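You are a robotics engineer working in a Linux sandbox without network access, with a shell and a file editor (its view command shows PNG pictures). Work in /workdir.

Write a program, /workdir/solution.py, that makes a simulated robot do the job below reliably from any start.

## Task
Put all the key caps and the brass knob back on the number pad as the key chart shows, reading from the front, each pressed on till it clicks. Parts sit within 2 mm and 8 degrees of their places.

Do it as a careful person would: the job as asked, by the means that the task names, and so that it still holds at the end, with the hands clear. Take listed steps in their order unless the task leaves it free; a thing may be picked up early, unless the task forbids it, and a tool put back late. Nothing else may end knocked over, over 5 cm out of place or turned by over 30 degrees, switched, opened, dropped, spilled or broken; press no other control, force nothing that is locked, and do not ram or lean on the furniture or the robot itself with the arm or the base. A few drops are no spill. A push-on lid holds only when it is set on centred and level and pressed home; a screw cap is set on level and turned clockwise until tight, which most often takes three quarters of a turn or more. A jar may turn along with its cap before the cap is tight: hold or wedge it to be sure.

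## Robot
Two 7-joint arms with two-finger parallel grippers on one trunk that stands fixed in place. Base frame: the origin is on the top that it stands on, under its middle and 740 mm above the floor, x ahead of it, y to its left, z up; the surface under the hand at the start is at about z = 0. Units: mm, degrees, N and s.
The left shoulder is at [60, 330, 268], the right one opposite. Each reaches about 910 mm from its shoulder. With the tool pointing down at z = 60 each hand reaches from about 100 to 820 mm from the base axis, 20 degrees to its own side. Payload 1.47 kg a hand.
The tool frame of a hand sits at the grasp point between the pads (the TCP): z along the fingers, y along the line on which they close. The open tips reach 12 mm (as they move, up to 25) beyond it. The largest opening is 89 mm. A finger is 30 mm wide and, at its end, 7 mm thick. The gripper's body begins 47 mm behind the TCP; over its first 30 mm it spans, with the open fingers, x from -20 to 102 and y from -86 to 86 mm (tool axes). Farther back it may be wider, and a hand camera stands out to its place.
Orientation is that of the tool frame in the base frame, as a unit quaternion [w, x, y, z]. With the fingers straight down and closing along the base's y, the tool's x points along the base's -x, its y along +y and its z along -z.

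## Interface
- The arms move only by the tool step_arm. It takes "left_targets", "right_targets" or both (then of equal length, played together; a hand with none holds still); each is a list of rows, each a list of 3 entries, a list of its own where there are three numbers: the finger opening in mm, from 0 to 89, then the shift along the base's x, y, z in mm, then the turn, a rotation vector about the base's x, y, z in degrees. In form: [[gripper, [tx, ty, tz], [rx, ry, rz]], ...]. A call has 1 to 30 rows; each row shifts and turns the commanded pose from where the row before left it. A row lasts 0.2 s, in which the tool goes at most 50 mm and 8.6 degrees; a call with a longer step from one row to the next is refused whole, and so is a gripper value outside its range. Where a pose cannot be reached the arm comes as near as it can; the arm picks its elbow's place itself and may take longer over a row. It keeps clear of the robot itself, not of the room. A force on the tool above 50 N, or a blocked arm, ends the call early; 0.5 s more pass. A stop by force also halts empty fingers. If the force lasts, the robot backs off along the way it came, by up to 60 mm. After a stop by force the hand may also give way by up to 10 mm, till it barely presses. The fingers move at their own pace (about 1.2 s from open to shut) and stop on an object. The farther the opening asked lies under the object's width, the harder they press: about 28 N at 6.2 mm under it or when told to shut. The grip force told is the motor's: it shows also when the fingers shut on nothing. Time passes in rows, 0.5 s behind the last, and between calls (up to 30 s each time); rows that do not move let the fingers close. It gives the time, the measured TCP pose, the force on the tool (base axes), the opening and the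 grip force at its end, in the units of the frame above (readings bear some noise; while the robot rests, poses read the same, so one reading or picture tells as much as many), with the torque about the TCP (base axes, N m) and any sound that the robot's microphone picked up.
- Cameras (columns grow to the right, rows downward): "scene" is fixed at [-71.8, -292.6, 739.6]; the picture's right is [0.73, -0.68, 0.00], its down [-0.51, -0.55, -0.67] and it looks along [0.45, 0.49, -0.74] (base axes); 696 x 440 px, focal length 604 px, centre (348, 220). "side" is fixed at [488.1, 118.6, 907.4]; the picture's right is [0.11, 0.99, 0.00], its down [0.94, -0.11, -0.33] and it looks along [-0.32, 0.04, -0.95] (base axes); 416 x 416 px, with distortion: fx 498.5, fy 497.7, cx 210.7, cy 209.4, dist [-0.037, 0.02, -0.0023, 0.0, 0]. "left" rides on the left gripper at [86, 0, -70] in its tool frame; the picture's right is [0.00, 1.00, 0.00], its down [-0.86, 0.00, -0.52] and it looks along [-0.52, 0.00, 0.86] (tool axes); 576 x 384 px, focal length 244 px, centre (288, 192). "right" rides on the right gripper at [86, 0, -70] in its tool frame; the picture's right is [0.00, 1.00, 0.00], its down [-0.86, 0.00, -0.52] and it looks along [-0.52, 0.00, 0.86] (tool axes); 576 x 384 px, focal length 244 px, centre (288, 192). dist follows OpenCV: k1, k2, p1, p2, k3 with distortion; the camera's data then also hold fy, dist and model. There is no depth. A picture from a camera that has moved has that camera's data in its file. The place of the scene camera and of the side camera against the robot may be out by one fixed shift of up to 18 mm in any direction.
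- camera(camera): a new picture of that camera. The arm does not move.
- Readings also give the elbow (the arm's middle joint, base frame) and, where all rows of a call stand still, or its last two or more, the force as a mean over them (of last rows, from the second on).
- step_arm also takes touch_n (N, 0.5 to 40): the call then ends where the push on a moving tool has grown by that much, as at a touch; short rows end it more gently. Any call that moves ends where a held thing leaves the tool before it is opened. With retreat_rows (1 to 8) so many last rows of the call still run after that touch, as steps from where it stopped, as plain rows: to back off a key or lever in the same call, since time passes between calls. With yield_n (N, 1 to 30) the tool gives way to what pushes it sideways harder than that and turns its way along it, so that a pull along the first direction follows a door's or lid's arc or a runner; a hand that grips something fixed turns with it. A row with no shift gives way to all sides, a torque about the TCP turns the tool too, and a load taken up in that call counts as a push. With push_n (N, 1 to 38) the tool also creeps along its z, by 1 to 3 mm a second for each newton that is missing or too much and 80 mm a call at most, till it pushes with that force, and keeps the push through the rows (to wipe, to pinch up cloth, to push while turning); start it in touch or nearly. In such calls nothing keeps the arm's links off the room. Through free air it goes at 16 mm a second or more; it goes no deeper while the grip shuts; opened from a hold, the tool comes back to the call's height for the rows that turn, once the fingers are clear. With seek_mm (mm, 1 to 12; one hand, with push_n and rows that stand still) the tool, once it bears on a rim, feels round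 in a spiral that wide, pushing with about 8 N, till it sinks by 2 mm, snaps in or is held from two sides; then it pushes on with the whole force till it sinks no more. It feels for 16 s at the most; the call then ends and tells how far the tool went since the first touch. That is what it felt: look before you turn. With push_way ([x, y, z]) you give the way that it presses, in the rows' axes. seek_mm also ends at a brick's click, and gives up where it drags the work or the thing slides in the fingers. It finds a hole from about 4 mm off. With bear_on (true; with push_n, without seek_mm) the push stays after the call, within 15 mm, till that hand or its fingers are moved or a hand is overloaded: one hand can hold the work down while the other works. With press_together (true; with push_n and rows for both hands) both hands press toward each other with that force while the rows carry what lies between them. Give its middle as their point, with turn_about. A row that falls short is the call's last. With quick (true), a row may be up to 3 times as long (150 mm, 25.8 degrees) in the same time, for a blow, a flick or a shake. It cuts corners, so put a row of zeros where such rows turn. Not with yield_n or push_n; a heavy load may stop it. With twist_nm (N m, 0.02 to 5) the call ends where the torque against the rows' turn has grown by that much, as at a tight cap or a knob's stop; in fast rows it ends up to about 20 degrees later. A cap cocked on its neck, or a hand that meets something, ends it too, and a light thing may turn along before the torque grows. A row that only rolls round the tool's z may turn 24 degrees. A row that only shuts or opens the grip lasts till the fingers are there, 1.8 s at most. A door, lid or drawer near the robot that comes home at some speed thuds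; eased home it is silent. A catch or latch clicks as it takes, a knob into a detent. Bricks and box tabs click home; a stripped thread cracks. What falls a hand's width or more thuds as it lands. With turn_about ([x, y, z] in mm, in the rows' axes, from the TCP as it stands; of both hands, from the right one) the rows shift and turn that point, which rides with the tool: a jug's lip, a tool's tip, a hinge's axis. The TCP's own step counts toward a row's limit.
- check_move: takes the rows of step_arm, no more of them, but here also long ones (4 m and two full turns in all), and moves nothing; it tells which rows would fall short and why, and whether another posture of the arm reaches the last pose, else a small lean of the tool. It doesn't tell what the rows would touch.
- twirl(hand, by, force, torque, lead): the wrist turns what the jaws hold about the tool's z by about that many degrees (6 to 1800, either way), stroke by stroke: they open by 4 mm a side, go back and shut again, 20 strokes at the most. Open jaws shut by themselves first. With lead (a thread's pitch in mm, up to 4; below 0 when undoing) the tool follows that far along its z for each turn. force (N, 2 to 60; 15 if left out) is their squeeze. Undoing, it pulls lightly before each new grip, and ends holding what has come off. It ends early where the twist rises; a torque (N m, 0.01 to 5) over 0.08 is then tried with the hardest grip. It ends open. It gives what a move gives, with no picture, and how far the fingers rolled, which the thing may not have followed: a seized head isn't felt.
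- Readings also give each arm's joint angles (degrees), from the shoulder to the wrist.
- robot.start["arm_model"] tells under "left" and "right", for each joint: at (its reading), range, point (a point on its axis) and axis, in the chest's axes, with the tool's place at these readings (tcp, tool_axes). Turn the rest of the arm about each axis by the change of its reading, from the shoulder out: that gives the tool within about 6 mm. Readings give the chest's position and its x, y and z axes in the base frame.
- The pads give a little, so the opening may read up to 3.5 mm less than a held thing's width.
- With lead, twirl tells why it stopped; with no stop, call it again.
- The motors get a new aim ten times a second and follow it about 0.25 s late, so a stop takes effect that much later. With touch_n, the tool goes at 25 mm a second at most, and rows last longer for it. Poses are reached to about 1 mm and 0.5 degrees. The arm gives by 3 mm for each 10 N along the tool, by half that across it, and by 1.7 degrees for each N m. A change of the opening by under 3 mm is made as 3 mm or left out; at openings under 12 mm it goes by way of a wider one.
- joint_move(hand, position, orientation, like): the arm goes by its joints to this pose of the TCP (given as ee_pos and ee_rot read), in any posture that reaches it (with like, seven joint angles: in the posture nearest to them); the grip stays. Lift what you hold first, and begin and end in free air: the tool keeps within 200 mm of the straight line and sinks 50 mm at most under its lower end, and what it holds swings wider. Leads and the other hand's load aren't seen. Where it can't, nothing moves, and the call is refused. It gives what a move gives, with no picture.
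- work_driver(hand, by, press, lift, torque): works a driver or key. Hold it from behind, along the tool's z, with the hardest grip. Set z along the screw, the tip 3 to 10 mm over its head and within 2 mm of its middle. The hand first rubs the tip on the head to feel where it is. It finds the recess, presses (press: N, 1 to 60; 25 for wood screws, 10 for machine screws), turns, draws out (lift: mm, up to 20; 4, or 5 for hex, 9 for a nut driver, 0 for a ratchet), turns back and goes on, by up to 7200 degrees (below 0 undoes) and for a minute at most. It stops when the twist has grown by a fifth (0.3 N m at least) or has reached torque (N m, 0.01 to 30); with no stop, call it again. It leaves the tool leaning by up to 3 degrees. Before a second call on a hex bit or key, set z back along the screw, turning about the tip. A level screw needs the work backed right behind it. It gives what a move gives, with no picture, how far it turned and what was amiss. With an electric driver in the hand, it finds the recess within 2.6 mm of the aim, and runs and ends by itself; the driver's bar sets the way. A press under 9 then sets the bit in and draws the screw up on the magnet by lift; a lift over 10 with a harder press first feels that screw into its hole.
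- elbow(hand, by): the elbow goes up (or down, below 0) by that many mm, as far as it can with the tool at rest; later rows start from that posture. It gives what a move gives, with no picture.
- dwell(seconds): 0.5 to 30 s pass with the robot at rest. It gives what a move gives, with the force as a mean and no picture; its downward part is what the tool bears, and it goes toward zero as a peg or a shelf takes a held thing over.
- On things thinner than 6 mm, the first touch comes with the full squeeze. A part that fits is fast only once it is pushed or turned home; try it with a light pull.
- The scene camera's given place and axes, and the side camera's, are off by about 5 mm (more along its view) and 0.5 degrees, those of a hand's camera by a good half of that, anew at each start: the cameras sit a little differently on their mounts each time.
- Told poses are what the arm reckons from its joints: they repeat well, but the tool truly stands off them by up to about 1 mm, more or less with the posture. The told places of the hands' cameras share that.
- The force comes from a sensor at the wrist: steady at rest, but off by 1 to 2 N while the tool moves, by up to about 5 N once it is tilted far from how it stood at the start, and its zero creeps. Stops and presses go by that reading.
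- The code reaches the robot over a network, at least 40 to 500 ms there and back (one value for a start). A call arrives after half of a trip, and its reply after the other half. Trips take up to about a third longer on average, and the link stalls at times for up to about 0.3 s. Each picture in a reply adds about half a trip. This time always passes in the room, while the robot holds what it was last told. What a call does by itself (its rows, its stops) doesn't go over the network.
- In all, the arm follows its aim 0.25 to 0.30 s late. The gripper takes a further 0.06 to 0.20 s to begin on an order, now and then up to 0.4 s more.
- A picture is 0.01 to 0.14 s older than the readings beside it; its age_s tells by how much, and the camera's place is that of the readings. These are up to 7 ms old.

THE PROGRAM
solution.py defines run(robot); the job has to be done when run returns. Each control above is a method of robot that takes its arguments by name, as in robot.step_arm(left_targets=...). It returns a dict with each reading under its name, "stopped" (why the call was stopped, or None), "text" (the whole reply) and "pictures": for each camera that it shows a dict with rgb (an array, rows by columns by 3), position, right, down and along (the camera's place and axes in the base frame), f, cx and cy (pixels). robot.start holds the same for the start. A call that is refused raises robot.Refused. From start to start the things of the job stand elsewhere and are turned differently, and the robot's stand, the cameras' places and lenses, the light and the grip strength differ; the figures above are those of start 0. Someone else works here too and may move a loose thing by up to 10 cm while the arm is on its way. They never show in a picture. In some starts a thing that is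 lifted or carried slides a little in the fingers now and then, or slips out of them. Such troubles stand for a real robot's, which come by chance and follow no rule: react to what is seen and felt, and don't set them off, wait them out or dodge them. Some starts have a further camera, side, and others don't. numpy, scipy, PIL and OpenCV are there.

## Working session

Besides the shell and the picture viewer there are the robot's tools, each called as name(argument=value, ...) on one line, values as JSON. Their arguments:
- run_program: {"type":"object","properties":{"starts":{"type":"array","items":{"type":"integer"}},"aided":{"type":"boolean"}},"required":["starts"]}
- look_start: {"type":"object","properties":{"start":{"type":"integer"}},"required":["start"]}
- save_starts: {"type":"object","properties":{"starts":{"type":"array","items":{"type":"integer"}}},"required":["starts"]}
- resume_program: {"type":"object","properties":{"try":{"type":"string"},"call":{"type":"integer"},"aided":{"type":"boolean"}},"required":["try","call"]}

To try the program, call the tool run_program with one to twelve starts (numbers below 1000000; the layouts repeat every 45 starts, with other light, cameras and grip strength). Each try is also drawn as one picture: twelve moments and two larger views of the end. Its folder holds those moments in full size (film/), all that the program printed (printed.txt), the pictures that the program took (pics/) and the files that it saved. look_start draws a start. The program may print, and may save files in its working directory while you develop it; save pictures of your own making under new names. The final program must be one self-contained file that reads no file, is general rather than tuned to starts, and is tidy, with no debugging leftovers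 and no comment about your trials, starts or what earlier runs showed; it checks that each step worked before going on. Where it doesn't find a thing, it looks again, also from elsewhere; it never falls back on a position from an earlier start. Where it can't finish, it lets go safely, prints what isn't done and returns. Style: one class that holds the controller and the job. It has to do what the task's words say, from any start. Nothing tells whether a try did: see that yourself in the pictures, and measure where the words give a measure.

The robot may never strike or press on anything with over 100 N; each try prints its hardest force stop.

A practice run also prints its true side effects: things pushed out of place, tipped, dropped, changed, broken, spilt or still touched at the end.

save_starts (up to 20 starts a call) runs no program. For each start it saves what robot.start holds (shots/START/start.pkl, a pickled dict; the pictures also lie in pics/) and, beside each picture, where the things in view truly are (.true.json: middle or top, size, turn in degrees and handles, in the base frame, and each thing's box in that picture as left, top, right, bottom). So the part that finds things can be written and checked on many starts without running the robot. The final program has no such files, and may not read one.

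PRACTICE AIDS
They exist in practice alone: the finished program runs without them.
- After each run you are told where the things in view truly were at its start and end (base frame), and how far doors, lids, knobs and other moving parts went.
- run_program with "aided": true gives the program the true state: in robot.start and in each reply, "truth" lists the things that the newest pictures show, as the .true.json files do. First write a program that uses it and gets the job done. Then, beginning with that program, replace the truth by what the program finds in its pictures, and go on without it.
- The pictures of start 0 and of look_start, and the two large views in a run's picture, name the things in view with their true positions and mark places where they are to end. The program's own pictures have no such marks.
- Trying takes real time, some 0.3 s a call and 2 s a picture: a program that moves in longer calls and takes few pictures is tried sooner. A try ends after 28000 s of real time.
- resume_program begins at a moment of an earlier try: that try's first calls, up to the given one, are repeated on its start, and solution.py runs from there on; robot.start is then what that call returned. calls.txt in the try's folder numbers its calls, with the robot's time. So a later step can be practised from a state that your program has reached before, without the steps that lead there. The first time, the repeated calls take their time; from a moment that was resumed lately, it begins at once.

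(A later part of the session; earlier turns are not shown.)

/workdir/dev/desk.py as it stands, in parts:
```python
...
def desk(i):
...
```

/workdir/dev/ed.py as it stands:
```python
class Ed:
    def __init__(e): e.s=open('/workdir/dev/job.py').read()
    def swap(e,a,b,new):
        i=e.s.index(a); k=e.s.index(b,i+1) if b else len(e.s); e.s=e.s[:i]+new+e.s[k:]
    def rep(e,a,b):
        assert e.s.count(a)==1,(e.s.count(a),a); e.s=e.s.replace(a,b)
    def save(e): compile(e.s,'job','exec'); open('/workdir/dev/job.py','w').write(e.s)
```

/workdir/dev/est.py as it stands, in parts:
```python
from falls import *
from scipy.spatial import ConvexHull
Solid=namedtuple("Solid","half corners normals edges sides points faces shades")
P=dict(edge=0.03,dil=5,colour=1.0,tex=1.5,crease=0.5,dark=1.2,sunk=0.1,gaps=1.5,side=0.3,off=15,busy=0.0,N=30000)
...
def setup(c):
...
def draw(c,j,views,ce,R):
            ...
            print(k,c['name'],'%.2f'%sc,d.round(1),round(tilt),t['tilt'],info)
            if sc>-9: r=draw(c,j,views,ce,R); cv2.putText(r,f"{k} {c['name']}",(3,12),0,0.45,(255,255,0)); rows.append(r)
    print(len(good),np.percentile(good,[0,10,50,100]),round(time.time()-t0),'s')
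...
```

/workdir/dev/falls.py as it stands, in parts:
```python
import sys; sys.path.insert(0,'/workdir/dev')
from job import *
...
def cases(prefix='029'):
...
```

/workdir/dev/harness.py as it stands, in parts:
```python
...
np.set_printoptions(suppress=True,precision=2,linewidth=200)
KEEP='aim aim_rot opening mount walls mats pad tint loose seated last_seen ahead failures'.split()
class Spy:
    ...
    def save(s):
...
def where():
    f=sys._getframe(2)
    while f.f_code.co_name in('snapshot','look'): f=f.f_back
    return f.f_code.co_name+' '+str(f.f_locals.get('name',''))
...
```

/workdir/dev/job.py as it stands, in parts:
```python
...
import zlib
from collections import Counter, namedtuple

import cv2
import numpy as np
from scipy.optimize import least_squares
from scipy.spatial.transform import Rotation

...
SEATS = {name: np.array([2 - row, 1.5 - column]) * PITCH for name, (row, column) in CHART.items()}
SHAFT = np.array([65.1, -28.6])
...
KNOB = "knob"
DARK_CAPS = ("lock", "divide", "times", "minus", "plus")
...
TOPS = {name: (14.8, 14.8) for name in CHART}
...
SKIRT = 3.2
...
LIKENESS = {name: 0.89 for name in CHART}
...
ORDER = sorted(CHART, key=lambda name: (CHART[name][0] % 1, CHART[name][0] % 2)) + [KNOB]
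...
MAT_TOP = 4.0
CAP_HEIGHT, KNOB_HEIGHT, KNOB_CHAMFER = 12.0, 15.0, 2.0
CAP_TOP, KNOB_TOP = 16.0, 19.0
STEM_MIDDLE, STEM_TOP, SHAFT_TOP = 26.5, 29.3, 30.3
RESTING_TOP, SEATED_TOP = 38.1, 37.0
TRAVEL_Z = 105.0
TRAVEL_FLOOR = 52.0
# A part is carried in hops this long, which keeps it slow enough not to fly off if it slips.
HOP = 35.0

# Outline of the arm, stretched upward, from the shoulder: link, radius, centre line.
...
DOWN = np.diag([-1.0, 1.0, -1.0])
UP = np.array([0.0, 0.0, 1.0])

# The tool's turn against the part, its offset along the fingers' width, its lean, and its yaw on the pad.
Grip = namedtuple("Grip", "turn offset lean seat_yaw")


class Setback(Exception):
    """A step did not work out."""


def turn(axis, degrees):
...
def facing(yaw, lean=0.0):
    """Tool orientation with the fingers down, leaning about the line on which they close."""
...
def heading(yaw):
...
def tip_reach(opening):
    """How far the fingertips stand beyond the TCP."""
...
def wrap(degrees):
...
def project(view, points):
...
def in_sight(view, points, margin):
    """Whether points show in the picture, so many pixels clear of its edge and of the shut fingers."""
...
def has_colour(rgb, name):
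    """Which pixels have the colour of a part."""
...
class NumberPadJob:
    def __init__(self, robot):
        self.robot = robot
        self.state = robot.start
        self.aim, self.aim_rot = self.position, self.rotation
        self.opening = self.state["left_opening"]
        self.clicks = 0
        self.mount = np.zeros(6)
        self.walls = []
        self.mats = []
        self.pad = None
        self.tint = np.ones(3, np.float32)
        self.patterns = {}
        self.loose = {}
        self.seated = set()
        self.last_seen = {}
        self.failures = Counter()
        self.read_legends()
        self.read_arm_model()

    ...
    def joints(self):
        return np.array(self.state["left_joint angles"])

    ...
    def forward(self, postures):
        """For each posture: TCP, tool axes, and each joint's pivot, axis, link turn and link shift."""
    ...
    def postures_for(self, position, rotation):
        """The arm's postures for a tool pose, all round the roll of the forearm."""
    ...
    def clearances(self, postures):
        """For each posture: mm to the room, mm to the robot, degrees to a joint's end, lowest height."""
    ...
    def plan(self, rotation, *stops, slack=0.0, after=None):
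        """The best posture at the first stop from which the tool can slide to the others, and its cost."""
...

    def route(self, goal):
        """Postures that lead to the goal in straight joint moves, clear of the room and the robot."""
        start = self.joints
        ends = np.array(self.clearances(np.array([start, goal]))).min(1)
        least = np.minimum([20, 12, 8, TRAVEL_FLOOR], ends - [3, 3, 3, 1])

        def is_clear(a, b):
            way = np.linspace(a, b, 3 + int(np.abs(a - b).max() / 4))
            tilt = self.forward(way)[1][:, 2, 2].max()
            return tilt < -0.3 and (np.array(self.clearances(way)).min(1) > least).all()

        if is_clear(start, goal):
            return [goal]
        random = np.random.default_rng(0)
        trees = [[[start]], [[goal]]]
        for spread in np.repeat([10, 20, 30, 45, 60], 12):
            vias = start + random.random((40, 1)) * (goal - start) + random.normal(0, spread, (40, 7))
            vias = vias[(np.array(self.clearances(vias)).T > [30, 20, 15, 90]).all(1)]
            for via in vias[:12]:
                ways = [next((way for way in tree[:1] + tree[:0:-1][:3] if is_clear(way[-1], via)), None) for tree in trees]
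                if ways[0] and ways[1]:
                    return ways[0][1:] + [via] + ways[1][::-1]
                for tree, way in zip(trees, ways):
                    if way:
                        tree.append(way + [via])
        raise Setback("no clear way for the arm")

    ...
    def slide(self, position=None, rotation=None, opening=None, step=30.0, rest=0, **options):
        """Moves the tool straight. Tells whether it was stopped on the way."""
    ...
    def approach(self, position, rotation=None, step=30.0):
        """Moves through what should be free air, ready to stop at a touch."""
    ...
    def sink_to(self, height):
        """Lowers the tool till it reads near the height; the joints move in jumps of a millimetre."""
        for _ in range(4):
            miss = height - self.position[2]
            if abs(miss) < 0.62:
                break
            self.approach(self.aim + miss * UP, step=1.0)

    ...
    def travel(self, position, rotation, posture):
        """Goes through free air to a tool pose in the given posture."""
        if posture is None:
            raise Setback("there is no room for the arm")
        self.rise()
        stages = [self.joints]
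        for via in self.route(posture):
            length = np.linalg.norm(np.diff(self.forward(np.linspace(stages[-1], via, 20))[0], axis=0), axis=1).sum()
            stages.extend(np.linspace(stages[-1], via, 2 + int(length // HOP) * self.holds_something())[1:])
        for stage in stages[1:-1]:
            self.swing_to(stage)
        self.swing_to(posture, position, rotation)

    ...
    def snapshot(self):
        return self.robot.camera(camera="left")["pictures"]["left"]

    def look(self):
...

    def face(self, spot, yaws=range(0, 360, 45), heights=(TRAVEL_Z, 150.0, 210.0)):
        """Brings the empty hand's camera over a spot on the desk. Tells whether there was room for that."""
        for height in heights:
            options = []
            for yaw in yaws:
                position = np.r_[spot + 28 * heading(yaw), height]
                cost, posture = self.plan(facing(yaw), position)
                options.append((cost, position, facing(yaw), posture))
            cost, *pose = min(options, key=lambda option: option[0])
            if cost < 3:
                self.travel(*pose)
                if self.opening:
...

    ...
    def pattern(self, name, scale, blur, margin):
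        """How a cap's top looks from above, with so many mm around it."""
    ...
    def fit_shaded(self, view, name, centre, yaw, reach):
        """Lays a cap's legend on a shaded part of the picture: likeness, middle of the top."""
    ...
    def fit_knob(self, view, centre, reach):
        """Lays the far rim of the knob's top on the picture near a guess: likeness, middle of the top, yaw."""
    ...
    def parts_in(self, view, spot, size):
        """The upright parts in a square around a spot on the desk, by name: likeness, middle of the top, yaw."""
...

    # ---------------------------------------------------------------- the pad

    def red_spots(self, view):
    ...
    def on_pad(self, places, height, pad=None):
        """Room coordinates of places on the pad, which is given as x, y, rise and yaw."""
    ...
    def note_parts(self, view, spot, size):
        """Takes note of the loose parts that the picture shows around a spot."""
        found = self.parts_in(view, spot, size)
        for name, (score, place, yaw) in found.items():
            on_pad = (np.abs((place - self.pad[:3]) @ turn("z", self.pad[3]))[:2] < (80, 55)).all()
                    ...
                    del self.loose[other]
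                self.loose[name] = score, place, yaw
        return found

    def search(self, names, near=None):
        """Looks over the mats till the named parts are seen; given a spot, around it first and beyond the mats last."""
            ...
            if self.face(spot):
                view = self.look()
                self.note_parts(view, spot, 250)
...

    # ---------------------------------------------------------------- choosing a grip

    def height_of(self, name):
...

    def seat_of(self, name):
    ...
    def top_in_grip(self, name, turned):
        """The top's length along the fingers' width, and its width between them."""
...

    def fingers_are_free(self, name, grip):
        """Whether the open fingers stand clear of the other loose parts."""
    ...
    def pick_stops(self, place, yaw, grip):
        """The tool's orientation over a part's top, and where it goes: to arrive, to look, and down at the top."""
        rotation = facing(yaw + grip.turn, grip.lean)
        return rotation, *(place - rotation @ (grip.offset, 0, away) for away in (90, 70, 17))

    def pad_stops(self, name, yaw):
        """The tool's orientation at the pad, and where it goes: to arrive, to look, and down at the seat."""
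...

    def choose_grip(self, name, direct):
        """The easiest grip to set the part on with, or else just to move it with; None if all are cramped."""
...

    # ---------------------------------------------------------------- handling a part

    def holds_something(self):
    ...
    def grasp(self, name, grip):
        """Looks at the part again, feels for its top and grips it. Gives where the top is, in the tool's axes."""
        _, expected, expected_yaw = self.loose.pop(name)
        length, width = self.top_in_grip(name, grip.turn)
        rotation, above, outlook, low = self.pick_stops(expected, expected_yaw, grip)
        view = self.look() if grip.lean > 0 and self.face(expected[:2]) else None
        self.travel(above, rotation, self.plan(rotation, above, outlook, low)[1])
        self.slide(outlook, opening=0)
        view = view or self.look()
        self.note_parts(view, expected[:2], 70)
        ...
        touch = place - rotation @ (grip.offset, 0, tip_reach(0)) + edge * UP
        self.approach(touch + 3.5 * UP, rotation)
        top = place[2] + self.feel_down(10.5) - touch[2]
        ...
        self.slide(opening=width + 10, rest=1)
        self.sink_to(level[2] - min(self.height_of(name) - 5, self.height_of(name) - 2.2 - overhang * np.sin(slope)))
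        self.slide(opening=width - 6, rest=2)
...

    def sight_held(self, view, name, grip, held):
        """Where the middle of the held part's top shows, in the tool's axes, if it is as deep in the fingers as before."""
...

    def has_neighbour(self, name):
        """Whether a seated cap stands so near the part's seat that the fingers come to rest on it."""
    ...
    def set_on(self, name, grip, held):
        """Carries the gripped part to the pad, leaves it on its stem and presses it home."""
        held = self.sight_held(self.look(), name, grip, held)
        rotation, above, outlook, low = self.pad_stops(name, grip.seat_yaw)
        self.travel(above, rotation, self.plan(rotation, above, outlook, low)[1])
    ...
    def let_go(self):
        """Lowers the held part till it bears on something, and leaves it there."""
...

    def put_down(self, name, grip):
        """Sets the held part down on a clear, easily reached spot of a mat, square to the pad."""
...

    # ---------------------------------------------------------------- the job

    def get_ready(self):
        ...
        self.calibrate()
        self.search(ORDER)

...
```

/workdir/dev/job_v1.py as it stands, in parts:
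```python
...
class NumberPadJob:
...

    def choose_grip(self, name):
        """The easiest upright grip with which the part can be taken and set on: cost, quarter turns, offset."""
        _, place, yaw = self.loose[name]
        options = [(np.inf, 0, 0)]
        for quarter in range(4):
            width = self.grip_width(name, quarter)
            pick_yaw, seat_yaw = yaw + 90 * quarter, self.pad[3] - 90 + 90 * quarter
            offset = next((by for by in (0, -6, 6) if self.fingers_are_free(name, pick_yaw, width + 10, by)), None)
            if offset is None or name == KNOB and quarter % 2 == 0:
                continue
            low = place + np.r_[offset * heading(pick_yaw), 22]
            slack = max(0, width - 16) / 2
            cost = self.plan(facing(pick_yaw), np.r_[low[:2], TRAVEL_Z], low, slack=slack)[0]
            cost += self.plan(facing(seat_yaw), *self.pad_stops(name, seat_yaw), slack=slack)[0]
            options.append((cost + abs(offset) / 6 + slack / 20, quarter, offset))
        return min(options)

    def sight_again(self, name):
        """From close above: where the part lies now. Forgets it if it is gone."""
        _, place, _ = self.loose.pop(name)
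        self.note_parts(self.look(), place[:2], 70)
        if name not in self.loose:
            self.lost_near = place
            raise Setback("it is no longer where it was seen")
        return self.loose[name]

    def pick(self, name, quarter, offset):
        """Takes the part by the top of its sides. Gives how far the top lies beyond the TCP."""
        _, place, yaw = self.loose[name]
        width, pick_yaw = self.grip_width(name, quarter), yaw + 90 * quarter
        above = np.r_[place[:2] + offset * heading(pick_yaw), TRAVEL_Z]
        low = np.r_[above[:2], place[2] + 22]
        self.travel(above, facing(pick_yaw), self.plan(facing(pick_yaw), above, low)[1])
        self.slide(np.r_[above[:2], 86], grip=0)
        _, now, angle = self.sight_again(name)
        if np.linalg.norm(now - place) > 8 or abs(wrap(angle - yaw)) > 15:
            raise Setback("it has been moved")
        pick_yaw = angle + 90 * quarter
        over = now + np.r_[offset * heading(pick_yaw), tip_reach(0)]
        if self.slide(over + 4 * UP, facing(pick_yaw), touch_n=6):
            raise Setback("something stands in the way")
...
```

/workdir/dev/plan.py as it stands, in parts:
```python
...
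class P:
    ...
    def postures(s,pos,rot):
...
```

```bash
cd /workdir/dev; cp job.py job_v4.py; cat > /tmp/e.py <<'E'
import sys; sys.path.insert(0,'/workdir/dev')
from ed import Ed
e=Ed()
e.rep("from scipy.spatial.transform","from scipy.spatial import ConvexHull\nfrom scipy.spatial.transform")
e.rep('''# A part is carried in hops this long, which keeps it slow enough not to fly off if it slips.
HOP = 35.0
''','''# Longest stage of a joint move, in mm. Short ones keep the arm on the planned way, and slow with a part in hand.
STAGE, STAGE_LADEN = 170.0, 35.0

# The pad, its cradle and its switches as blocks: x and y on the pad, half length, half width, height.
PAD_BLOCKS = [(11, 0, 78, 58, 3), (11, 0, 67, 47, 19), (*SHAFT, 6, 6, 22), (*SHAFT, 3, 3, SHAFT_TOP)]
PAD_BLOCKS += [(11 + x, y, 15, 15, 13) for x in (-63, 63) for y in (-43, 43)]
PAD_BLOCKS += [(*seat, half, half, top) for seat in SEATS.values() for half, top in ((7, 25), (2.5, STEM_TOP))]
''')
e.rep('''UP = np.array([0.0, 0.0, 1.0])

# The tool's turn against the part, its offset along the fingers' width, its lean, and its yaw on the pad.
Grip = namedtuple("Grip", "turn offset lean seat_yaw")
''','''UP = np.array([0.0, 0.0, 1.0])
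CUBE_TURNS = Rotation.create_group("O").as_matrix()

# To set a part on: the tool's turn against it, its offset along the fingers' width, and the tool's yaw at the pad.
Grip = namedtuple("Grip", "turn offset seat_yaw")
# To move a part however it lies: the tool's yaw, lean and place, the openings to and at the grip, the lean to let go.
Hold = namedtuple("Hold", "yaw lean position opening width last_lean")
# A part's shape: corners, faces' normals, edges with the two faces at each, surface points with their faces and shades.
Solid = namedtuple("Solid", "corners normals edges sides points faces shades")
''')
e.rep("        self.loose = {}\n","        self.loose = {}\n        self.fallen = {}\n")
# routes
e.rep('''    def route(self, goal):''','''    def way_length(self, *postures):
        """How far the TCP travels in straight joint moves through the postures."""
        way = np.vstack([np.linspace(a, b, 16) for a, b in zip(postures, postures[1:])])
        return np.linalg.norm(np.diff(self.forward(way)[0], axis=0), axis=1).sum()

    def route(self, goal):''')
e.swap('''        if is_clear(start, goal):''','''        trees =''','''        def shortened(way):
            for index in random.integers(1, len(way) - 1, 250):
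                before, after, via = way[index - 1], way[index + 1], way[index] + random.normal(0, 8, 7)
                shorter = self.way_length(before, via, after) < self.way_length(before, way[index], after)
                if shorter and is_clear(before, via) and is_clear(via, after):
                    way[index] = via
            return way

        if is_clear(start, goal):
            return [goal]
        random = np.random.default_rng(0)
''')
e.rep("return ways[0][1:] + [via] + ways[1][::-1]","return shortened(ways[0] + [via] + ways[1][::-1])[1:]")
e.swap("        stages = [self.joints]","        for stage in stages",'''        stages, longest = [self.joints], STAGE_LADEN if self.holds_something() else STAGE
        for via in self.route(posture):
            stages.extend(np.linspace(stages[-1], via, 2 + int(self.way_length(stages[-1], via) // longest))[1:])
''')
e.rep('''        return self.robot.camera(camera="left")["pictures"]["left"]''','''        self.state = {**self.state, **self.robot.camera(camera="left")}
        self.clicks += "snap" in self.state["text"]
        return self.state["pictures"]["left"]''')
e.swap("    def face(self","                cost, posture",'''    def face(self, spot, yaws=range(0, 360, 45), beyond=28):
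        """Brings the empty hand's camera over a spot on the desk. Tells whether there was room for that."""
        for height in (TRAVEL_Z, 150.0, 210.0):
            options = []
            for yaw in yaws:
                position = np.r_[spot + beyond * heading(yaw), height]
''')
# fallen parts
e.rep('''    # ---------------------------------------------------------------- the pad
''','''    # ---------------------------------------------------------------- parts that have fallen

    def solid(self, name):
        """A part's shape about its middle, with its legend and its socket as shades."""
        height = self.height_of(name)
        if name == KNOB:
            ring, levels = heading(np.arange(0, 360, 22.5)).T / 2, [(20.2, 0), (20.2, height - 1.5), (17.5, height)]
        else:
            ring, foot = np.array([(1, 1), (-1, 1), (-1, -1), (1, -1)]) / 2, np.add(TOPS[name], SKIRT)
            levels = [(foot, 0), (foot, 5.5), (TOPS[name], height)]
        corners = np.vstack([np.c_[ring * size, np.full(len(ring), level - height / 2)] for size, level in levels])
        hull = ConvexHull(corners)
        planes, face_of = np.unique(hull.equations.round(3) + 0.0, axis=0, return_inverse=True)
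        face_of = face_of.ravel()
        pairs = np.array([(a, b) for a, near in enumerate(hull.neighbors) for b in near if face_of[a] < face_of[b]])
        edges = corners[[np.intersect1d(*hull.simplices[pair]) for pair in pairs]]
        points = []
        for axis, pitch in enumerate((3, 3, 1.7)):
            spans = [np.linspace(1.8 - half, half - 1.8, round(2 * half / pitch) - 1) for half in corners.max(0)]
            spans[axis] = corners[:, axis].max() * np.array([-1, 1])
            points.extend(np.stack(np.meshgrid(*spans), -1).reshape(-1, 3))
        beyond = points @ planes[:, :3].T / -planes[:, 3]
        points, faces = points / beyond.max(1, keepdims=True), beyond.argmax(1)
        top, under = planes[faces, 2] > 0.99, planes[faces, 2] < -0.99
        shades = np.ones(len(points))
        shades[under] = np.interp(np.linalg.norm(points[under, :2], 2 if name == KNOB else 6, 1), (1.5, 3.6), (0.4, 1))
        if name != KNOB:
            legend = self.pattern(name, 4, 0.7, 1)
            shades[top] = legend[tuple(np.int32(np.divide(legend.shape, 2) + points[top, 1::-1] * (-4, 4)).T)]
        return Solid(corners, planes[:, :3], edges, face_of[pairs], points, faces, shades)

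    def with_cues(self, view, name):
        """Adds to a view its edges as doubled directions, soft and sharp, and where its colour is not the part's."""
        rgb = cv2.GaussianBlur(view["rgb"], (0, 0), 0.7)
        image = np.log(rgb + 10) / 8
        edges = np.sum((cv2.Sobel(image, -1, 1, 0) + 1j * cv2.Sobel(image, -1, 0, 1)) ** 2, 2)
        edges /= cv2.dilate(np.abs(edges), np.ones((5, 5))) + 0.03 ** 2
        edges = np.dstack([edges.real, edges.imag])
        foreign = ~has_colour(rgb, name)
        if name in DARK_CAPS:
            foreign |= cv2.medianBlur(np.uint8(view["grey"].clip(0, 255)), 9) > 1.2 * np.percentile(view["grey"], 70)
        return dict(view, edges=(2 * cv2.GaussianBlur(edges, (0, 0), 1.8), edges), foreign=np.float32(foreign))

    def solid_likeness(self, view, solid, centres, turns, sharp):
        """How well the picture agrees with the solid in each pose, by its edges, its colour and its markings."""
        lens = np.r_[np.c_[view["f"] * np.eye(2), view["centre"] - 0.5], [UP]] @ view["axes"]
        cameras = np.float32(np.dstack([lens @ turns, (centres - view["position"]) @ lens.T])).transpose(1, 0, 2)

        def pixels(points):
            seen = cameras @ np.float32(np.c_[points, np.ones(len(points))].T)
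            return seen[:2] / seen[2]

        def read(image, places):
            return cv2.remap(image, *places, cv2.INTER_LINEAR, borderMode=cv2.BORDER_REPLICATE)

        eye = np.einsum("ni,nij->nj", view["position"] - centres, turns)
        aspect = np.float32(eye / np.linalg.norm(eye, axis=1, keepdims=True) @ solid.normals.T - 0.05)
        starts = pixels(solid.edges[:, 0])
        across, down = runs = pixels(solid.edges[:, 1]) - starts
        lengths = np.hypot(across, down) + 1e-3
        edges = np.mean([read(view["edges"][sharp], starts + part * runs) for part in (0.12, 0.37, 0.63, 0.88)], 0)
        support = (edges[..., 0] * (down ** 2 - across ** 2) - edges[..., 1] * 2 * across * down) / lengths ** 2
        shown = (aspect[:, solid.sides] > 0).sum(2)
        creases = (shown == 2) & (np.prod(solid.normals[solid.sides], 1).sum(1) < 0.5)
        outline = np.average(support, 1, lengths * ((shown == 1) + 0.5 * creases))
        gaps = np.average(np.maximum(0, 0.25 - support), 1, lengths * (shown == 1))

        points, faces, shades = (part[::1 if sharp else 5] for part in (solid.points, solid.faces, solid.shades))
        shares = np.float32(faces[:, None] == np.arange(len(solid.normals)))
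        shares /= np.maximum(shares.sum(0), 1)
        places = pixels(points)
        grey = read(view["grey"], places) + 15
        grey, shades = grey / (grey @ shares)[:, faces], shades / (shades @ shares)[faces]
        faults = read(view["foreign"], places) + 1.5 * np.abs(grey - shades) - 0.75 * np.abs(shades - 1)
        weights = np.maximum(aspect, 0) * np.maximum(turns[:, 2] @ solid.normals.T, 0.3)
        return outline - 1.5 * gaps - np.average(faults, 1, weights[:, faces])

    def fit_solid(self, views, name, spot, reach):
        """The pose of a part, however it lies around a spot, that agrees best with several views: likeness, middle, axes."""
        solid, views, random = self.solid(name), [self.with_cues(view, name) for view in views], np.random.default_rng(0)
        half = solid.corners.max(0)
        probes = np.vstack([solid.corners, np.diag(half), -np.diag(half)])
        flips = CUBE_TURNS[np.abs(np.abs(CUBE_TURNS @ half) - half).max(1) < 1]
        grid = spot + np.mgrid[-reach:reach:2, -reach:reach:2].reshape(2, -1).T
        floor = cv2.erode(self.relief(grid, name).reshape(reach, reach), np.ones((2, 2)))

        def likeness(centres, turns, sharp):
            total, count = np.zeros((2, len(centres)))
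            for view in views:
                seen = np.nonzero(in_sight(view, centres, 16))[0]
                for batch in np.split(seen, range(4000, len(seen), 4000)) if len(seen) else []:
                    total[batch] += self.solid_likeness(view, solid, centres[batch], turns[batch], sharp)
                count[seen] += 1
            points = centres[:, None] + probes @ turns.transpose(0, 2, 1)
            under = floor[tuple(np.int32((points[..., :2] - grid[0] + 1) // 2).clip(0, reach - 1).T)].T
            sunk = np.maximum(0, under - points[..., 2] - 0.5).mean(1)
            return np.where(count > 1, total / (count + 0.15) - 0.1 * sunk, -np.inf)

        cells = np.vstack([np.c_[grid, floor.ravel() + height] for height in (6, 8, 10, 12, 18)])
        votes = np.zeros(len(cells))
        for view in views:
            seen = in_sight(view, cells, 16)
            column, row = np.int32(project(view, cells[seen])).T
            votes[seen] += np.where(cv2.blur(view["foreign"], (13, 13))[row, column] < 0.3, 1, -np.inf)
        cells = cells[votes > 1]
        if not len(cells):
            return -np.inf, None, None
        count = min(80000, 40 * len(cells))
        centres = random.choice(cells, count)
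        angles = random.normal(0, (100, 0.4, 0.4), (count, 3))
        angles[count // 3:, 1:] = 0
        turns = Rotation.from_euler("ZYX", angles).as_matrix() @ random.choice(CUBE_TURNS, count)
        scores = likeness(centres, turns, False)
        for kept, spread in zip((600, 300, 150, 80, 40, 30, 20, 12, 8, 8, 8), np.geomspace(1.5, 0.2, 11)):
            ranks = np.argsort(-scores)
            kinds = np.c_[centres[ranks, :2] // 5, np.round(turns[ranks, :, 2])]
            best = ranks[np.sort(np.unique(kinds, axis=0, return_index=True)[1])][:kept]
            spreads = np.tile(np.linspace(0, 1.3 * spread, max(12, 2000 // kept)), len(best))
            parents = np.repeat(best, len(spreads) // len(best))
            noise = random.normal(0, 1, (2, len(parents), 3)) * spreads[:, None]
            centres, turns = centres[parents] + noise[0], Rotation.from_rotvec(noise[1] / 10).as_matrix() @ turns[parents]
            flipped = (random.random(len(parents)) < 0.25) & (spreads > 0)
            turns[flipped] = turns[flipped] @ random.choice(flips, flipped.sum())
            scores = likeness(centres, turns, kept < 100)
        return scores.max(), centres[scores.argmax()], turns[scores.argmax()]

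    def relief(self, spots, besides):
        """How high the known things, but for one part, stand at spots on the desk."""
        blocks = [(self.on_pad((x, y), top), self.pad[3], half) for x, y, *half, top in PAD_BLOCKS]
        shapes = [np.c_[mat, np.full(len(mat), MAT_TOP)] for mat in self.mats]
        for corners in shapes + [corners for name, corners in self.fallen.items() if name != besides]:
            middle, size, yaw = cv2.minAreaRect(np.float32(corners[:, :2]))
            blocks.append((np.r_[middle, corners[:, 2].max()], yaw, np.divide(size, 2)))
        tops = {name: (place, yaw) for name, (_, place, yaw) in self.loose.items() if name != besides}
        tops.update({name: (self.on_pad(self.seat_of(name), SEATED_TOP), self.pad[3] - 90) for name in self.seated})
        blocks += [(place, yaw, np.add(TOPS[name], 2) / 2) for name, (place, yaw) in tops.items()]
        return np.max([top[2] * (np.abs((spots - top[:2]) @ turn("z", yaw)[:2, :2]) < half).all(-1)
                       for top, yaw, half in blocks], 0)

    # ---------------------------------------------------------------- the pad
''')
e.swap("    def search(self","    # ---------------------------------------------------------------- choosing",'''    def survey(self):
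        """Looks over the mats till all parts are seen."""
        grid = self.pad[:2] + np.mgrid[-240:241:12, -380:381:12].reshape(2, -1).T
        grid = grid[[max(cv2.pointPolygonTest(mat, tuple(spot), True) for mat in self.mats) > -12 for spot in grid]]
        points = np.c_[grid, np.full(len(grid), CAP_TOP)]
        unseen = np.all([points @ normal < offset + 5 for normal, offset in self.walls], 0)
        nearness = np.maximum(0, 1 - np.sum((grid[:, None] - grid) ** 2, 2) / 90 ** 2)
        while unseen.any() and len(self.loose) < len(ORDER):
            spot = grid[(nearness @ unseen).argmax()]
            away = np.linalg.norm(grid - spot, axis=1)
            shown = away < 0
            if self.face(spot):
                view = self.look()
                self.note_parts(view, spot, 250)
                shown = in_sight(view, points, 36) & (away < 110)
            unseen[shown if unseen[shown].any() else away < 90] = False

    def look_round(self, spot):
        """Views of a spot from all sides that the arm can reach."""
        views = []
        for yaw in self.pad[3] + np.arange(0, 360, 90):
            if self.face(spot, (yaw, yaw - 25, yaw + 25), beyond=0):
                views.append(self.look())
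                self.note_parts(views[-1], spot, 250)
        return views

    def seek(self, name):
        """Looks for a part, upright or fallen, ever farther from where it was last. Gives its middle and axes, or None."""
        self.loose = {other: (0.0, place, yaw) for other, (_, place, yaw) in self.loose.items() if other != name}
        self.fallen.pop(name, None)
        near = self.last_seen.get(name, self.pad)[:2]
        places = [self.pad[:2]] + [np.array(cv2.minAreaRect(mat)[0]) for mat in self.mats]
        places += [near + away * heading(yaw) for away in (130, 240) for yaw in range(0, 360, 15)]
        visited = []
        for spot in [near] + sorted(places, key=lambda place: round(np.linalg.norm(place - near))):
            walled_off = any(spot @ normal[:2] > offset for normal, offset in self.walls)
            if walled_off or any(np.linalg.norm(spot - other) < 90 for other in visited):
                continue
            visited.append(spot)
            score, centre, axes = self.fit_solid(self.look_round(spot), name, spot, 110)
            if score > 0.08 and np.linalg.norm(centre[:2] - spot) > 35:
                score, centre, axes = self.fit_solid(self.look_round(centre[:2]), name, centre[:2], 24)
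            print(name, "sought", spot.round(), round(score, 2), score > 0 and (centre.round(1).tolist(), axes[:, 2].round(2).tolist()), name in self.loose)
            if name in self.loose:
                _, place, yaw = self.loose[name]
                if score < 0.2 or axes[2, 2] > 0.985 or np.linalg.norm(centre[:2] - place[:2]) > 12:
                    return place - self.height_of(name) / 2 * UP, turn("z", yaw)
                del self.loose[name]
            if score > 0.2:
                self.last_seen[name], self.fallen[name] = centre, centre + self.solid(name).corners @ axes.T
                return centre, axes
        return None

''')
e.rep("                self.loose[name] = score, place, yaw\n        return found\n","                self.loose[name], self.last_seen[name] = (score, place, yaw), place\n")
e.rep("        found = self.parts_in(view, spot, size)\n        for name, (score, place, yaw) in found.items():","        for name, (score, place, yaw) in self.parts_in(view, spot, size).items():")
e.swap("    def fingers_are_free","    def pad_stops",'''    def lowest_tips(self, name, spot, rotation, opening):
        """How low the middle between the fingertips can go at a spot before a finger meets anything but the part."""
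        x, y, z = np.mgrid[-16:17:4, -3:15:3.5, -40:1:4].reshape(3, -1)
        finger = np.c_[x, y + opening / 2, z][(y < 8) | (z < -18)]
        fingers = np.vstack([finger, finger * (1, -1, 1)]) @ rotation.T
        return (self.relief(spot + fingers[:, :2], name) - fingers[:, 2]).max()

    def fingers_are_free(self, name, grip):
        _, place, yaw = self.loose[name]
        yaw, width = yaw + grip.turn, self.top_in_grip(name, grip.turn)[1]
        return self.lowest_tips(name, place[:2] + grip.offset * heading(yaw), facing(yaw), width + 10) < MAT_TOP + 3

    def pick_stops(self, place, yaw, grip):
        """The tool's orientation over a part's top, and where it goes: to arrive, to look, and down at the top."""
        rotation = facing(yaw + grip.turn)
        return rotation, *(place - rotation @ (grip.offset, 0, away) for away in (90, 70, 17))

''')
e.swap("    def choose_grip","    # ---------------------------------------------------------------- handling",'''    def choose_grip(self, name):
        """The easiest grip to take an upright part and set it on with; None if all are cramped."""
        _, place, yaw = self.loose[name]
        best, choice = 4.0, None
        for turned in range(0, 360, 30 if name == KNOB else 90):
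            grips = (Grip(turned, offset, None) for offset in (0, -5, 5))
            grip = next((grip for grip in grips if self.fingers_are_free(name, grip)), None)
            if grip is None:
                continue
            slack = max(0, self.top_in_grip(name, turned)[1] - 16) / 2
            cost, posture = self.plan(*self.pick_stops(place, yaw, grip), slack=slack)
            cost += abs(grip.offset) / 16 + slack / 20 + self.failures[name, turned]
            for seat_yaw in self.pad[3] + np.array([0, 180] if name == KNOB else [turned - 90]) if cost < best else []:
                total = cost + self.plan(*self.pad_stops(name, seat_yaw), slack=slack, after=posture)[0]
                if total < best:
                    best, choice = total, grip._replace(seat_yaw=seat_yaw)
        print(name, "grip", choice and choice[:2], round(best, 2))
        return choice

    def possible_holds(self, name, centre, axes):
        """The holds on a part for which the fingers have room, each with a cost: slight, or far from setting it upright."""
        solid = self.solid(name)
        surface = np.vstack([solid.corners, solid.points]) @ axes.T
        lines = zip(axes.T, np.ptp(solid.corners, axis=0))
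        if name == KNOB:
            yaws = np.arange(0, 180, 30) if abs(axes[2, 2]) > 0.95 else [np.degrees(np.arctan2(axes[0, 2], -axes[1, 2]))]
            lines = [(np.r_[heading(yaw), 0], np.ptp(solid.corners)) for yaw in yaws] + [(axes[:, 2], KNOB_HEIGHT)]
        for (line, width), side, lean in product(lines, (-90, 90), range(-20, 41, 10)):
            if abs(line[2]) > 0.62:
                continue
            yaw = np.degrees(np.arctan2(line[1], line[0])) + side
            rotation = facing(yaw, lean)
            opening = np.ptp(surface @ rotation[:, 1]) + 7
            up = axes[:, 2] @ rotation
            upright_at = np.degrees(np.arctan2(up[0], -up[2])) if abs(up[1]) < 0.7 else lean
            last_lean = min(np.arange(-20, 46, 5), key=lambda last: abs(wrap(upright_at - last)) + abs(last) / 4)
            tilt = abs(wrap(upright_at - last_lean)) if abs(up[1]) < 0.7 else 90
            cost = np.interp(tilt, (0, 40, 55, 116, 130), (0, 0.5, 2.5, 2.6, 5)) + 3 * line[2] ** 2 + abs(lean) / 50
            cost += opening / 50 + 2 * self.failures[name, round(yaw % 360 / 45), lean]
            options = []
            for offset in (0, -4, 4, -8, 8, -12, 12, -16, 16):
                spot = centre[:2] + offset * heading(yaw)
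                tips = np.r_[spot, max(centre[2] - 1, self.lowest_tips(name, spot, rotation, opening) + 1.5)]
                x, _, z = ((centre + surface - tips) @ rotation).T
                bite = np.minimum(15 - np.abs(x), -z).max()
                if bite > 2:
                    hold = Hold(yaw, lean, tips - rotation[:, 2] * tip_reach(width), opening, width, last_lean)
                    options.append((cost + max(0, 6 - bite) ** 2 / 3 + abs(offset) / 16, hold))
            if options:
                yield min(options, key=lambda option: option[0])

    def choose_hold(self, name, centre, axes):
        """The best hold on a part that the arm can reach, and the arm's posture above it."""
        best, choice = np.inf, None
        for cost, hold in sorted(self.possible_holds(name, centre, axes), key=lambda option: option[0]):
            if cost < best:
                stops = np.r_[hold.position[:2], TRAVEL_Z], hold.position
                strain, posture = self.plan(facing(hold.yaw, hold.lean), *stops, slack=max(0, hold.width - 20) / 2)
                if cost + strain < best:
                    best, choice = cost + strain, (hold, posture)
        print(name, "hold", choice and np.round([*choice[0][:2], *choice[0][2], *choice[0][3:]]), round(best, 2))
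        return choice

''')
e.rep("        length, width = self.top_in_grip(name, grip.turn)\n","        width = self.top_in_grip(name, grip.turn)[1]\n")
e.rep("        view = self.look() if grip.lean > 0 and self.face(expected[:2]) else None\n","")
e.rep("view = view or self.look()","view = self.look()")
e.swap("        rotation = facing(yaw + grip.turn, grip.lean)\n        slope","        self.approach(touch + 3.5",'''        rotation = facing(yaw + grip.turn)
        touch = place - rotation @ (grip.offset, 0, tip_reach(0))
''')
e.rep("level[2] - min(self.height_of(name) - 5, self.height_of(name) - 2.2 - overhang * np.sin(slope))","level[2] - self.height_of(name) + 5")
e.swap("    def sight_held","    def has_neighbour",'''    def sight_held(self, view, name, grip, held, reach):
        """How clearly and where the held part's top shows, in the tool's axes, if it is no deeper in the fingers."""
        axes = self.rotation @ DOWN
        camera = view["position"] - self.position - self.rotation @ held
        local = dict(view, position=camera @ axes, axes=view["axes"] @ axes)
        if name == KNOB:
            score, shift, _ = self.fit_knob(local, np.zeros(3), reach)
        else:
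            score, shift = self.fit_shaded(local, name, np.zeros(3), -grip.turn, reach)
        return score, held + DOWN @ shift

    def follow_held(self, view, name, grip, held):
        """Where the held part is now. If it shows well away from where it was, it has slid along the fingers."""
        sights = self.sight_held(view, name, grip, held, 1.5), self.sight_held(view, name, grip, held + (4, 0, 0), 3.5)
        score, seen = max(sights, key=lambda sight: sight[0] - 0.012 * np.linalg.norm(sight[1] - held))
        print("   held", round(score, 2), np.round(seen - held, 1)[:2])
        if score < LIKENESS[name] - 0.17 or abs(seen[1] - held[1]) > 2:
            raise Setback("it has shifted in the fingers")
        camera = (view["position"] - self.position) @ self.rotation
        slid = camera + (seen - camera) * (held[0] - camera[0]) / (seen[0] - camera[0])
        return slid if slid[2] - held[2] > 0.9 else seen

''')
e.rep("        held = self.sight_held(self.look(), name, grip, held)\n",'''        score, seen = self.sight_held(self.look(), name, grip, held, 3)
        print("   held", round(score, 2), np.round(seen - held, 1)[:2])
        held = seen
        if score < LIKENESS[name] - 0.17:
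            raise Setback("it does not show in the fingers as it should")
''')
e.swap("    def put_down","    # ---------------------------------------------------------------- the job",'''    def put_down(self, name, lean=0):
        """Sets the held part down on a clear, easily reached spot of a mat, square to the pad."""
        spots = self.pad[:2] + np.mgrid[-96:97:8, -240:241:8].reshape(2, -1).T
        around = np.array([away * heading(yaw) for away in (8, 16, 23, 30, 37) for yaw in range(0, 360, 20)])
        heights = self.relief(spots[:, None] + around, name)
        clutter = np.where(heights > MAT_TOP, 1, 0.3 * (heights < MAT_TOP)) @ (30 / np.linalg.norm(around, axis=1)) ** 3
        ranks = np.argsort(clutter + np.linalg.norm(spots - self.pad[:2] + (0, 20), axis=1) / 40)
        tried = []
        for spot in spots[ranks[clutter[ranks] < 25]]:
            if any(np.linalg.norm(spot - other) < 20 for other in tried):
                continue
            tried.append(spot)
            ways = []
            for yaw in self.pad[3] + np.arange(0, 360, 90):
                rotation = facing(yaw, lean)
                low = np.r_[spot, MAT_TOP + 8] - rotation[:, 2] * tip_reach(self.opening)
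                cost, posture = self.plan(rotation, np.r_[low[:2], TRAVEL_Z], low)
                hemmed_in = self.lowest_tips(name, spot, facing(yaw), self.state["left_opening"] + 12) > MAT_TOP + 3
                ways.append((cost + 3 * hemmed_in, posture, rotation, low))
            cost, posture, rotation, low = min(ways, key=lambda way: way[0])
            if cost < 3:
                self.travel(np.r_[low[:2], TRAVEL_Z], rotation, posture)
                if not self.slide(low + 14 * UP, touch_n=4):
                    self.let_go()
                    return
        raise Setback("there is no clear spot to set it down")

    def relay(self, name, hold, posture):
        """Takes a part however it lies and sets it down on a mat, as nearly upright as the hand can lean."""
        self.travel(np.r_[hold.position[:2], TRAVEL_Z], facing(hold.yaw, hold.lean), posture)
        self.slide(opening=hold.opening)
        self.approach(hold.position + 18 * UP)
        if self.slide(hold.position, step=0.8, touch_n=2.5):
            print("   touched", (self.position - hold.position).round(1))
            if self.position[2] > hold.position[2] + 3:
                raise Setback("the fingers did not get down beside it")
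            self.slide(self.aim + 1.5 * UP)
        self.loose.pop(name, None)
        self.fallen.pop(name, None)
        self.slide(opening=hold.width - 7, rest=2)
        if not self.holds_something():
            raise Setback("the fingers shut on nothing")
        self.put_down(name, hold.last_lean)

    def refit(self, name, may_move_it):
        """One attempt at a part. Tells whether another is worth making now."""
        grip = name in self.loose and self.choose_grip(name)
        if not grip:
            pose = (may_move_it or name not in self.loose) and self.seek(name)
            grip = pose and name in self.loose and self.choose_grip(name)
            way = pose and not grip and self.choose_hold(name, *pose)
            if not (grip or way):
                return False
        try:
            if grip:
                self.set_on(name, grip, self.grasp(name, grip))
            else:
                self.relay(name, *way)
        except Setback as setback:
            print(f"{name}: {setback}")
            self.failures[(name, grip.turn) if grip else (name, round(way[0].yaw % 360 / 45), way[0].lean)] += 1
            if self.holds_something():
                self.put_down(name)
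        finally:
            self.last_seen[name] = self.position + self.rotation[:, 2] * tip_reach(0)
            if self.holds_something():
                self.let_go()
        return True

''')
e.rep("self.search(ORDER)","self.survey()")
e.rep("for _ in range(4):\n                    try","for _ in range(7):\n                    try")
e.rep("from collections import Counter, namedtuple\n","from collections import Counter, namedtuple\nfrom itertools import product\n")
e.save()
E
python /tmp/e.py; python lint.py; sed -i "s/KEEP='aim/KEEP='fallen aim/; s/in('snapshot','look')/in('snapshot','look','look_round')/" harness.py
cat > t_fall.py <<'E'
from falls import *
import job
from est import setup,draw
C=cases(); rows=[]; good=[]; t0=time.time(); job.print=lambda *a:0
for k,c in list(enumerate(C))[int(sys.argv[1])::2]:
    if len(c['pics'])<2: continue
    j,views=setup(c); t=c['t']; t1=time.time()
    sc,ce,R=j.fit_solid(views,c['name'],np.array(t['centre'][:2])+(20,-10),110); t2=time.time()
    tilt=np.degrees(np.arccos(R[2,2])); d=ce-t['centre']
    ok=np.linalg.norm(d)<2.6 and abs(tilt-t['tilt'])<10
    j.state=dict(j.state); j.state['left_joint angles']=c['shots'][8]['state']['left_joint angles']
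    w=j.choose_hold(c['name'],ce,R)
    if w:
        h=w[0]; R0=facing(h.yaw,h.lean); after=np.degrees(np.arccos((facing(h.yaw,h.last_lean)@R0.T@R[:,2])[2])); tips=h.position+R0[:,2]*25
        w=f"lean {h.lean}>{h.last_lean} w{h.width:.0f} off {((ce-tips)@R0).round()[::2]} after {after:.0f}"
    print(k,c['name'],t['tilt'],'%.2f'%sc,'' if ok else ('BAD',d.round(1),round(tilt)),w,'%.0f+%.0fs'%(t2-t1,time.time()-t2))
    if 60<t['tilt']<150: r=draw(c,j,views,ce,R); cv2.putText(r,f"{k} {c['name']}",(3,12),0,0.45,(255,255,0)); cv2.imwrite(f'/tmp/side{k:02}.png',r[...,::-1])
E
export OMP_NUM_THREADS=1 OPENBLAS_NUM_THREADS=1; (python t_fall.py 0 > /tmp/1.txt 2>&1 &  python t_fall.py 1 > /tmp/2.txt 2>&1; wait); sort -n /tmp/1.txt /tmp/2.txt
```

```text
undefined attrs set() unused {'refit_all', 'get_ready'}
undefined set() unused {'NumberPadJob', 'PITCH'}
lines 1354 long [685, 694, 914, 923, 1012, 1141, 1154, 1187, 1234]
0 nine 0 0.40  lean 0>0 w18 off [ 0. -1.] after 3 1+1s
1 enter 180 0.64  lean -20>45 w37 off [6. 3.] after 115 2+1s
2 times 0 0.22 ('BAD', array([2.6, 0. , 0.7]), 17) None 1+1s
3 minus 168 0.38  lean -10>45 w18 off [5. 3.] after 116 1+1s
4 divide 0 0.46  lean 0>0 w18 off [ 4. -1.] after 2 1+1s
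5 one 0 0.48  lean 0>0 w18 off [ 0. -1.] after 1 1+1s
6 divide 0 0.48  lean 0>0 w18 off [ 0. -1.] after 1 1+1s
7 lock 180 0.50  lean -20>45 w18 off [1. 2.] after 116 1+1s
8 minus 180 0.42  lean 40>-20 w18 off [-4.  5.] after 122 1+1s
9 seven 180 0.67  lean -20>45 w18 off [1. 3.] after 115 1+1s
10 five 0 0.53  lean 0>0 w18 off [ 0. -1.] after 1 1+1s
11 four 180 0.53  lean -20>45 w18 off [0. 1.] after 116 1+1s
12 one 168 0.59  lean -10>45 w18 off [0. 1.] after 117 1+1s
13 seven 180 0.58  lean -20>45 w18 off [1. 1.] after 114 1+1s
14 two 0 0.33  lean 0>0 w18 off [ 0. -1.] after 1 1+1s
15 enter 118 0.51  lean 0>45 w37 off [0. 3.] after 74 1+1s
16 divide 32 0.30  lean 0>30 w18 off [ 0. -1.] after 11 1+1s
17 seven 180 0.53  lean -20>45 w18 off [1. 3.] after 112 1+1s
18 divide 0 0.49  lean -20>-20 w18 off [9. 1.] after 1 1+1s
19 times 93 0.31  lean -10>45 w18 off [ 4. -1.] after 39 2+1s
20 two 164 0.56  lean -10>45 w18 off [12.  1.] after 112 1+1s
21 knob 19 0.50  lean 0>20 w20 off [ 0. -1.] after 0 1+1s
22 six 0 0.51  lean 0>0 w18 off [-4. -1.] after 1 1+1s
23 enter 180 0.66  lean -20>45 w37 off [ 0. -0.] after 116 2+1s
24 four 0 0.44  lean 30>30 w18 off [-2.  3.] after 2 1+1s
25 minus 93 0.31  lean -10>45 w18 off [9. 3.] after 38 1+1s
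26 lock 93 0.36  lean -10>45 w18 off [-0. -1.] after 38 1+1s
27 lock 93 0.29  lean -20>45 w18 off [-0. -0.] after 28 1+1s
28 divide 93 0.33  lean -10>-10 w12 off [0. 3.] after 93 1+1s
29 enter 180 0.65  lean -20>45 w37 off [1. 1.] after 116 1+1s
30 times 93 0.31  lean -10>45 w18 off [-0. -1.] after 39 1+1s
31 five 166 0.61  lean -20>45 w18 off [10.  3.] after 107 1+1s
32 lock 180 0.47  lean -20>45 w18 off [0. 1.] after 111 1+1s
33 divide 0 0.17 ('BAD', array([-1.4,  1.1,  0.2]), 18) lean 20>35 w18 off [-2.  4.] after 4 1+1s
34 one 180 0.50  lean -10>45 w18 off [0. 1.] after 118 1+1s
35 three 180 0.65  lean -20>45 w18 off [0. 1.] after 115 1+1s
36 seven 15 0.36  lean 20>35 w18 off [-6.  5.] after 2 1+1s
37 divide 180 0.51  lean -20>45 w18 off [0. 1.] after 111 1+1s
38 minus 93 0.36  lean -10>45 w18 off [ 4. -2.] after 39 1+1s
39 knob 90 0.25  lean -20>45 w20 off [18.  2.] after 24 1+1s
40 two 138 0.45  lean -10>45 w18 off [16. -1.] after 105 1+1s
42 times 172 0.52  lean -20>45 w18 off [16. -2.] after 108 1+1s
43 knob 89 0.38  lean -10>45 w20 off [1. 5.] after 32 1+1s
44 minus 93 0.33  lean 30>-20 w18 off [-10.   2.] after 42 1+1s
45 divide 9 0.26  lean 0>-5 w18 off [ 0. -1.] after 4 1+1s
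46 five 93 0.38  lean -10>45 w18 off [4. 2.] after 44 1+1s
47 enter 178 0.60  lean -20>45 w18 off [ 4. -1.] after 117 1+1s
48 lock 165 0.45  lean -10>45 w18 off [1. 4.] after 116 1+1s
49 knob 88 0.26  lean 0>45 w20 off [0. 5.] after 43 1+1s
50 four 93 0.33  lean -10>45 w18 off [1. 4.] after 38 1+1s
51 plus 93 0.46  lean -10>45 w37 off [16. -5.] after 38 2+1s
```

```bash
cd /workdir/dev; cat t_reach.py; cat > /tmp/e.py <<'E'
import sys; sys.path.insert(0,'/workdir/dev')
from falls import *
from est import setup
C=cases()
for k in (2,41):
    c=C[k]; j,views=setup(c); ce=np.array(c['t']['centre']); print([o-ce@n for n,o in j.walls])
    R=turn('z',c['t']['yaw'])
    for cost,h in sorted(j.possible_holds(c['name'],ce,R),key=lambda o:o[1][:2]):
        q=j.postures_for(h.position,facing(h.yaw,h.lean))
        if len(q) and h.lean in(-20,0,20,40): cl=np.array(j.clearances(q)); ok=(cl[1]>4)&(cl[2]>10); print(round(h.yaw),h.lean,cl[0][ok].max().round() if ok.any() else None,end=' | ')
    print()
ims=[cv2.imread(f) for f in sorted(glob.glob('/tmp/side*.png'))]
ims+=[ims[0]*0]*(-len(ims)%3)
top=np.vstack([np.hstack(ims[i:i+3]) for i in range(0,len(ims),3)])
cv2.imwrite('/tmp/a.png',np.vstack([top,np.hstack([p['rgb'][:300,8:568,::-1] for p in C[2]['pics'][:2]+C[41]['pics']])]))
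E
python /tmp/e.py
```

```text
from t_det import *
import job
for i in range(45):
    j=NumberPadJob(Fake(i)); j.walls.append((np.array([0,-1.,0]),250)); j.read_room(j.view_of(j.state['pictures']['left'],j.mount)); T=truth(i); o=[]
    for n,t in T.items():
        p=np.r_[t['centre'][:2],16]
        if np.linalg.norm(p[:2]-j.pivots[0,:2])>170 and min(off-p@nn for nn,off in j.walls)>75: continue
        best={}
        for lean in(0,-10,10,-20,20,30,40,-30):
            best[lean]=min(j.plan(*j.pick_stops(p,t['yaw'],Grip(u,-7*np.sign(lean),lean,0)),slack=9*(n[:4] in('plus','ente') and u%180==0))[0] for u in range(0,360,90))
            if best[lean]<2: break
        else: o.append(f"{n.split()[0]} {p[:2].astype(int)} { {k:round(float(v),1) for k,v in best.items() if v<99} }"); continue
        if lean in(40,-30): o.append(f"{n.split()[0]} {p[:2].astype(int)} { {k:round(float(v),1) for k,v in best.items() if v<99} }")
    if o: print(i,*o,flush=True)
[np.float64(444.6), np.float64(240.2830849134764), np.float64(12.418352254920592)]
-93 -20 -12.0 | -93 0 -10.0 | -93 20 -12.0 | -93 40 -16.0 | -3 -20 6.0 | -3 0 2.0 | -3 20 -28.0 | -3 40 -71.0 | 87 -20 -12.0 | 87 0 -10.0 | 87 20 -12.0 | 87 40 -16.0 | 177 -20 -75.0 | 177 0 -32.0 | 177 20 6.0 | 177 40 7.0 | 
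[np.float64(786.5), np.float64(63.2741315309172), np.float64(28.69237442578242)]
-116 -20 -60.0 | -116 0 -31.0 | -116 20 3.0 | -116 40 16.0 | -26 -20 -28.0 | -26 0 -1.0 | -26 20 -3.0 | -26 40 -35.0 | 64 -20 14.0 | 64 0 5.0 | 64 20 -60.0 | 64 40 -128.0 | 154 -20 -44.0 | 154 0 -5.0 | 154 20 -28.0 | 154 40 -69.0 | 
```

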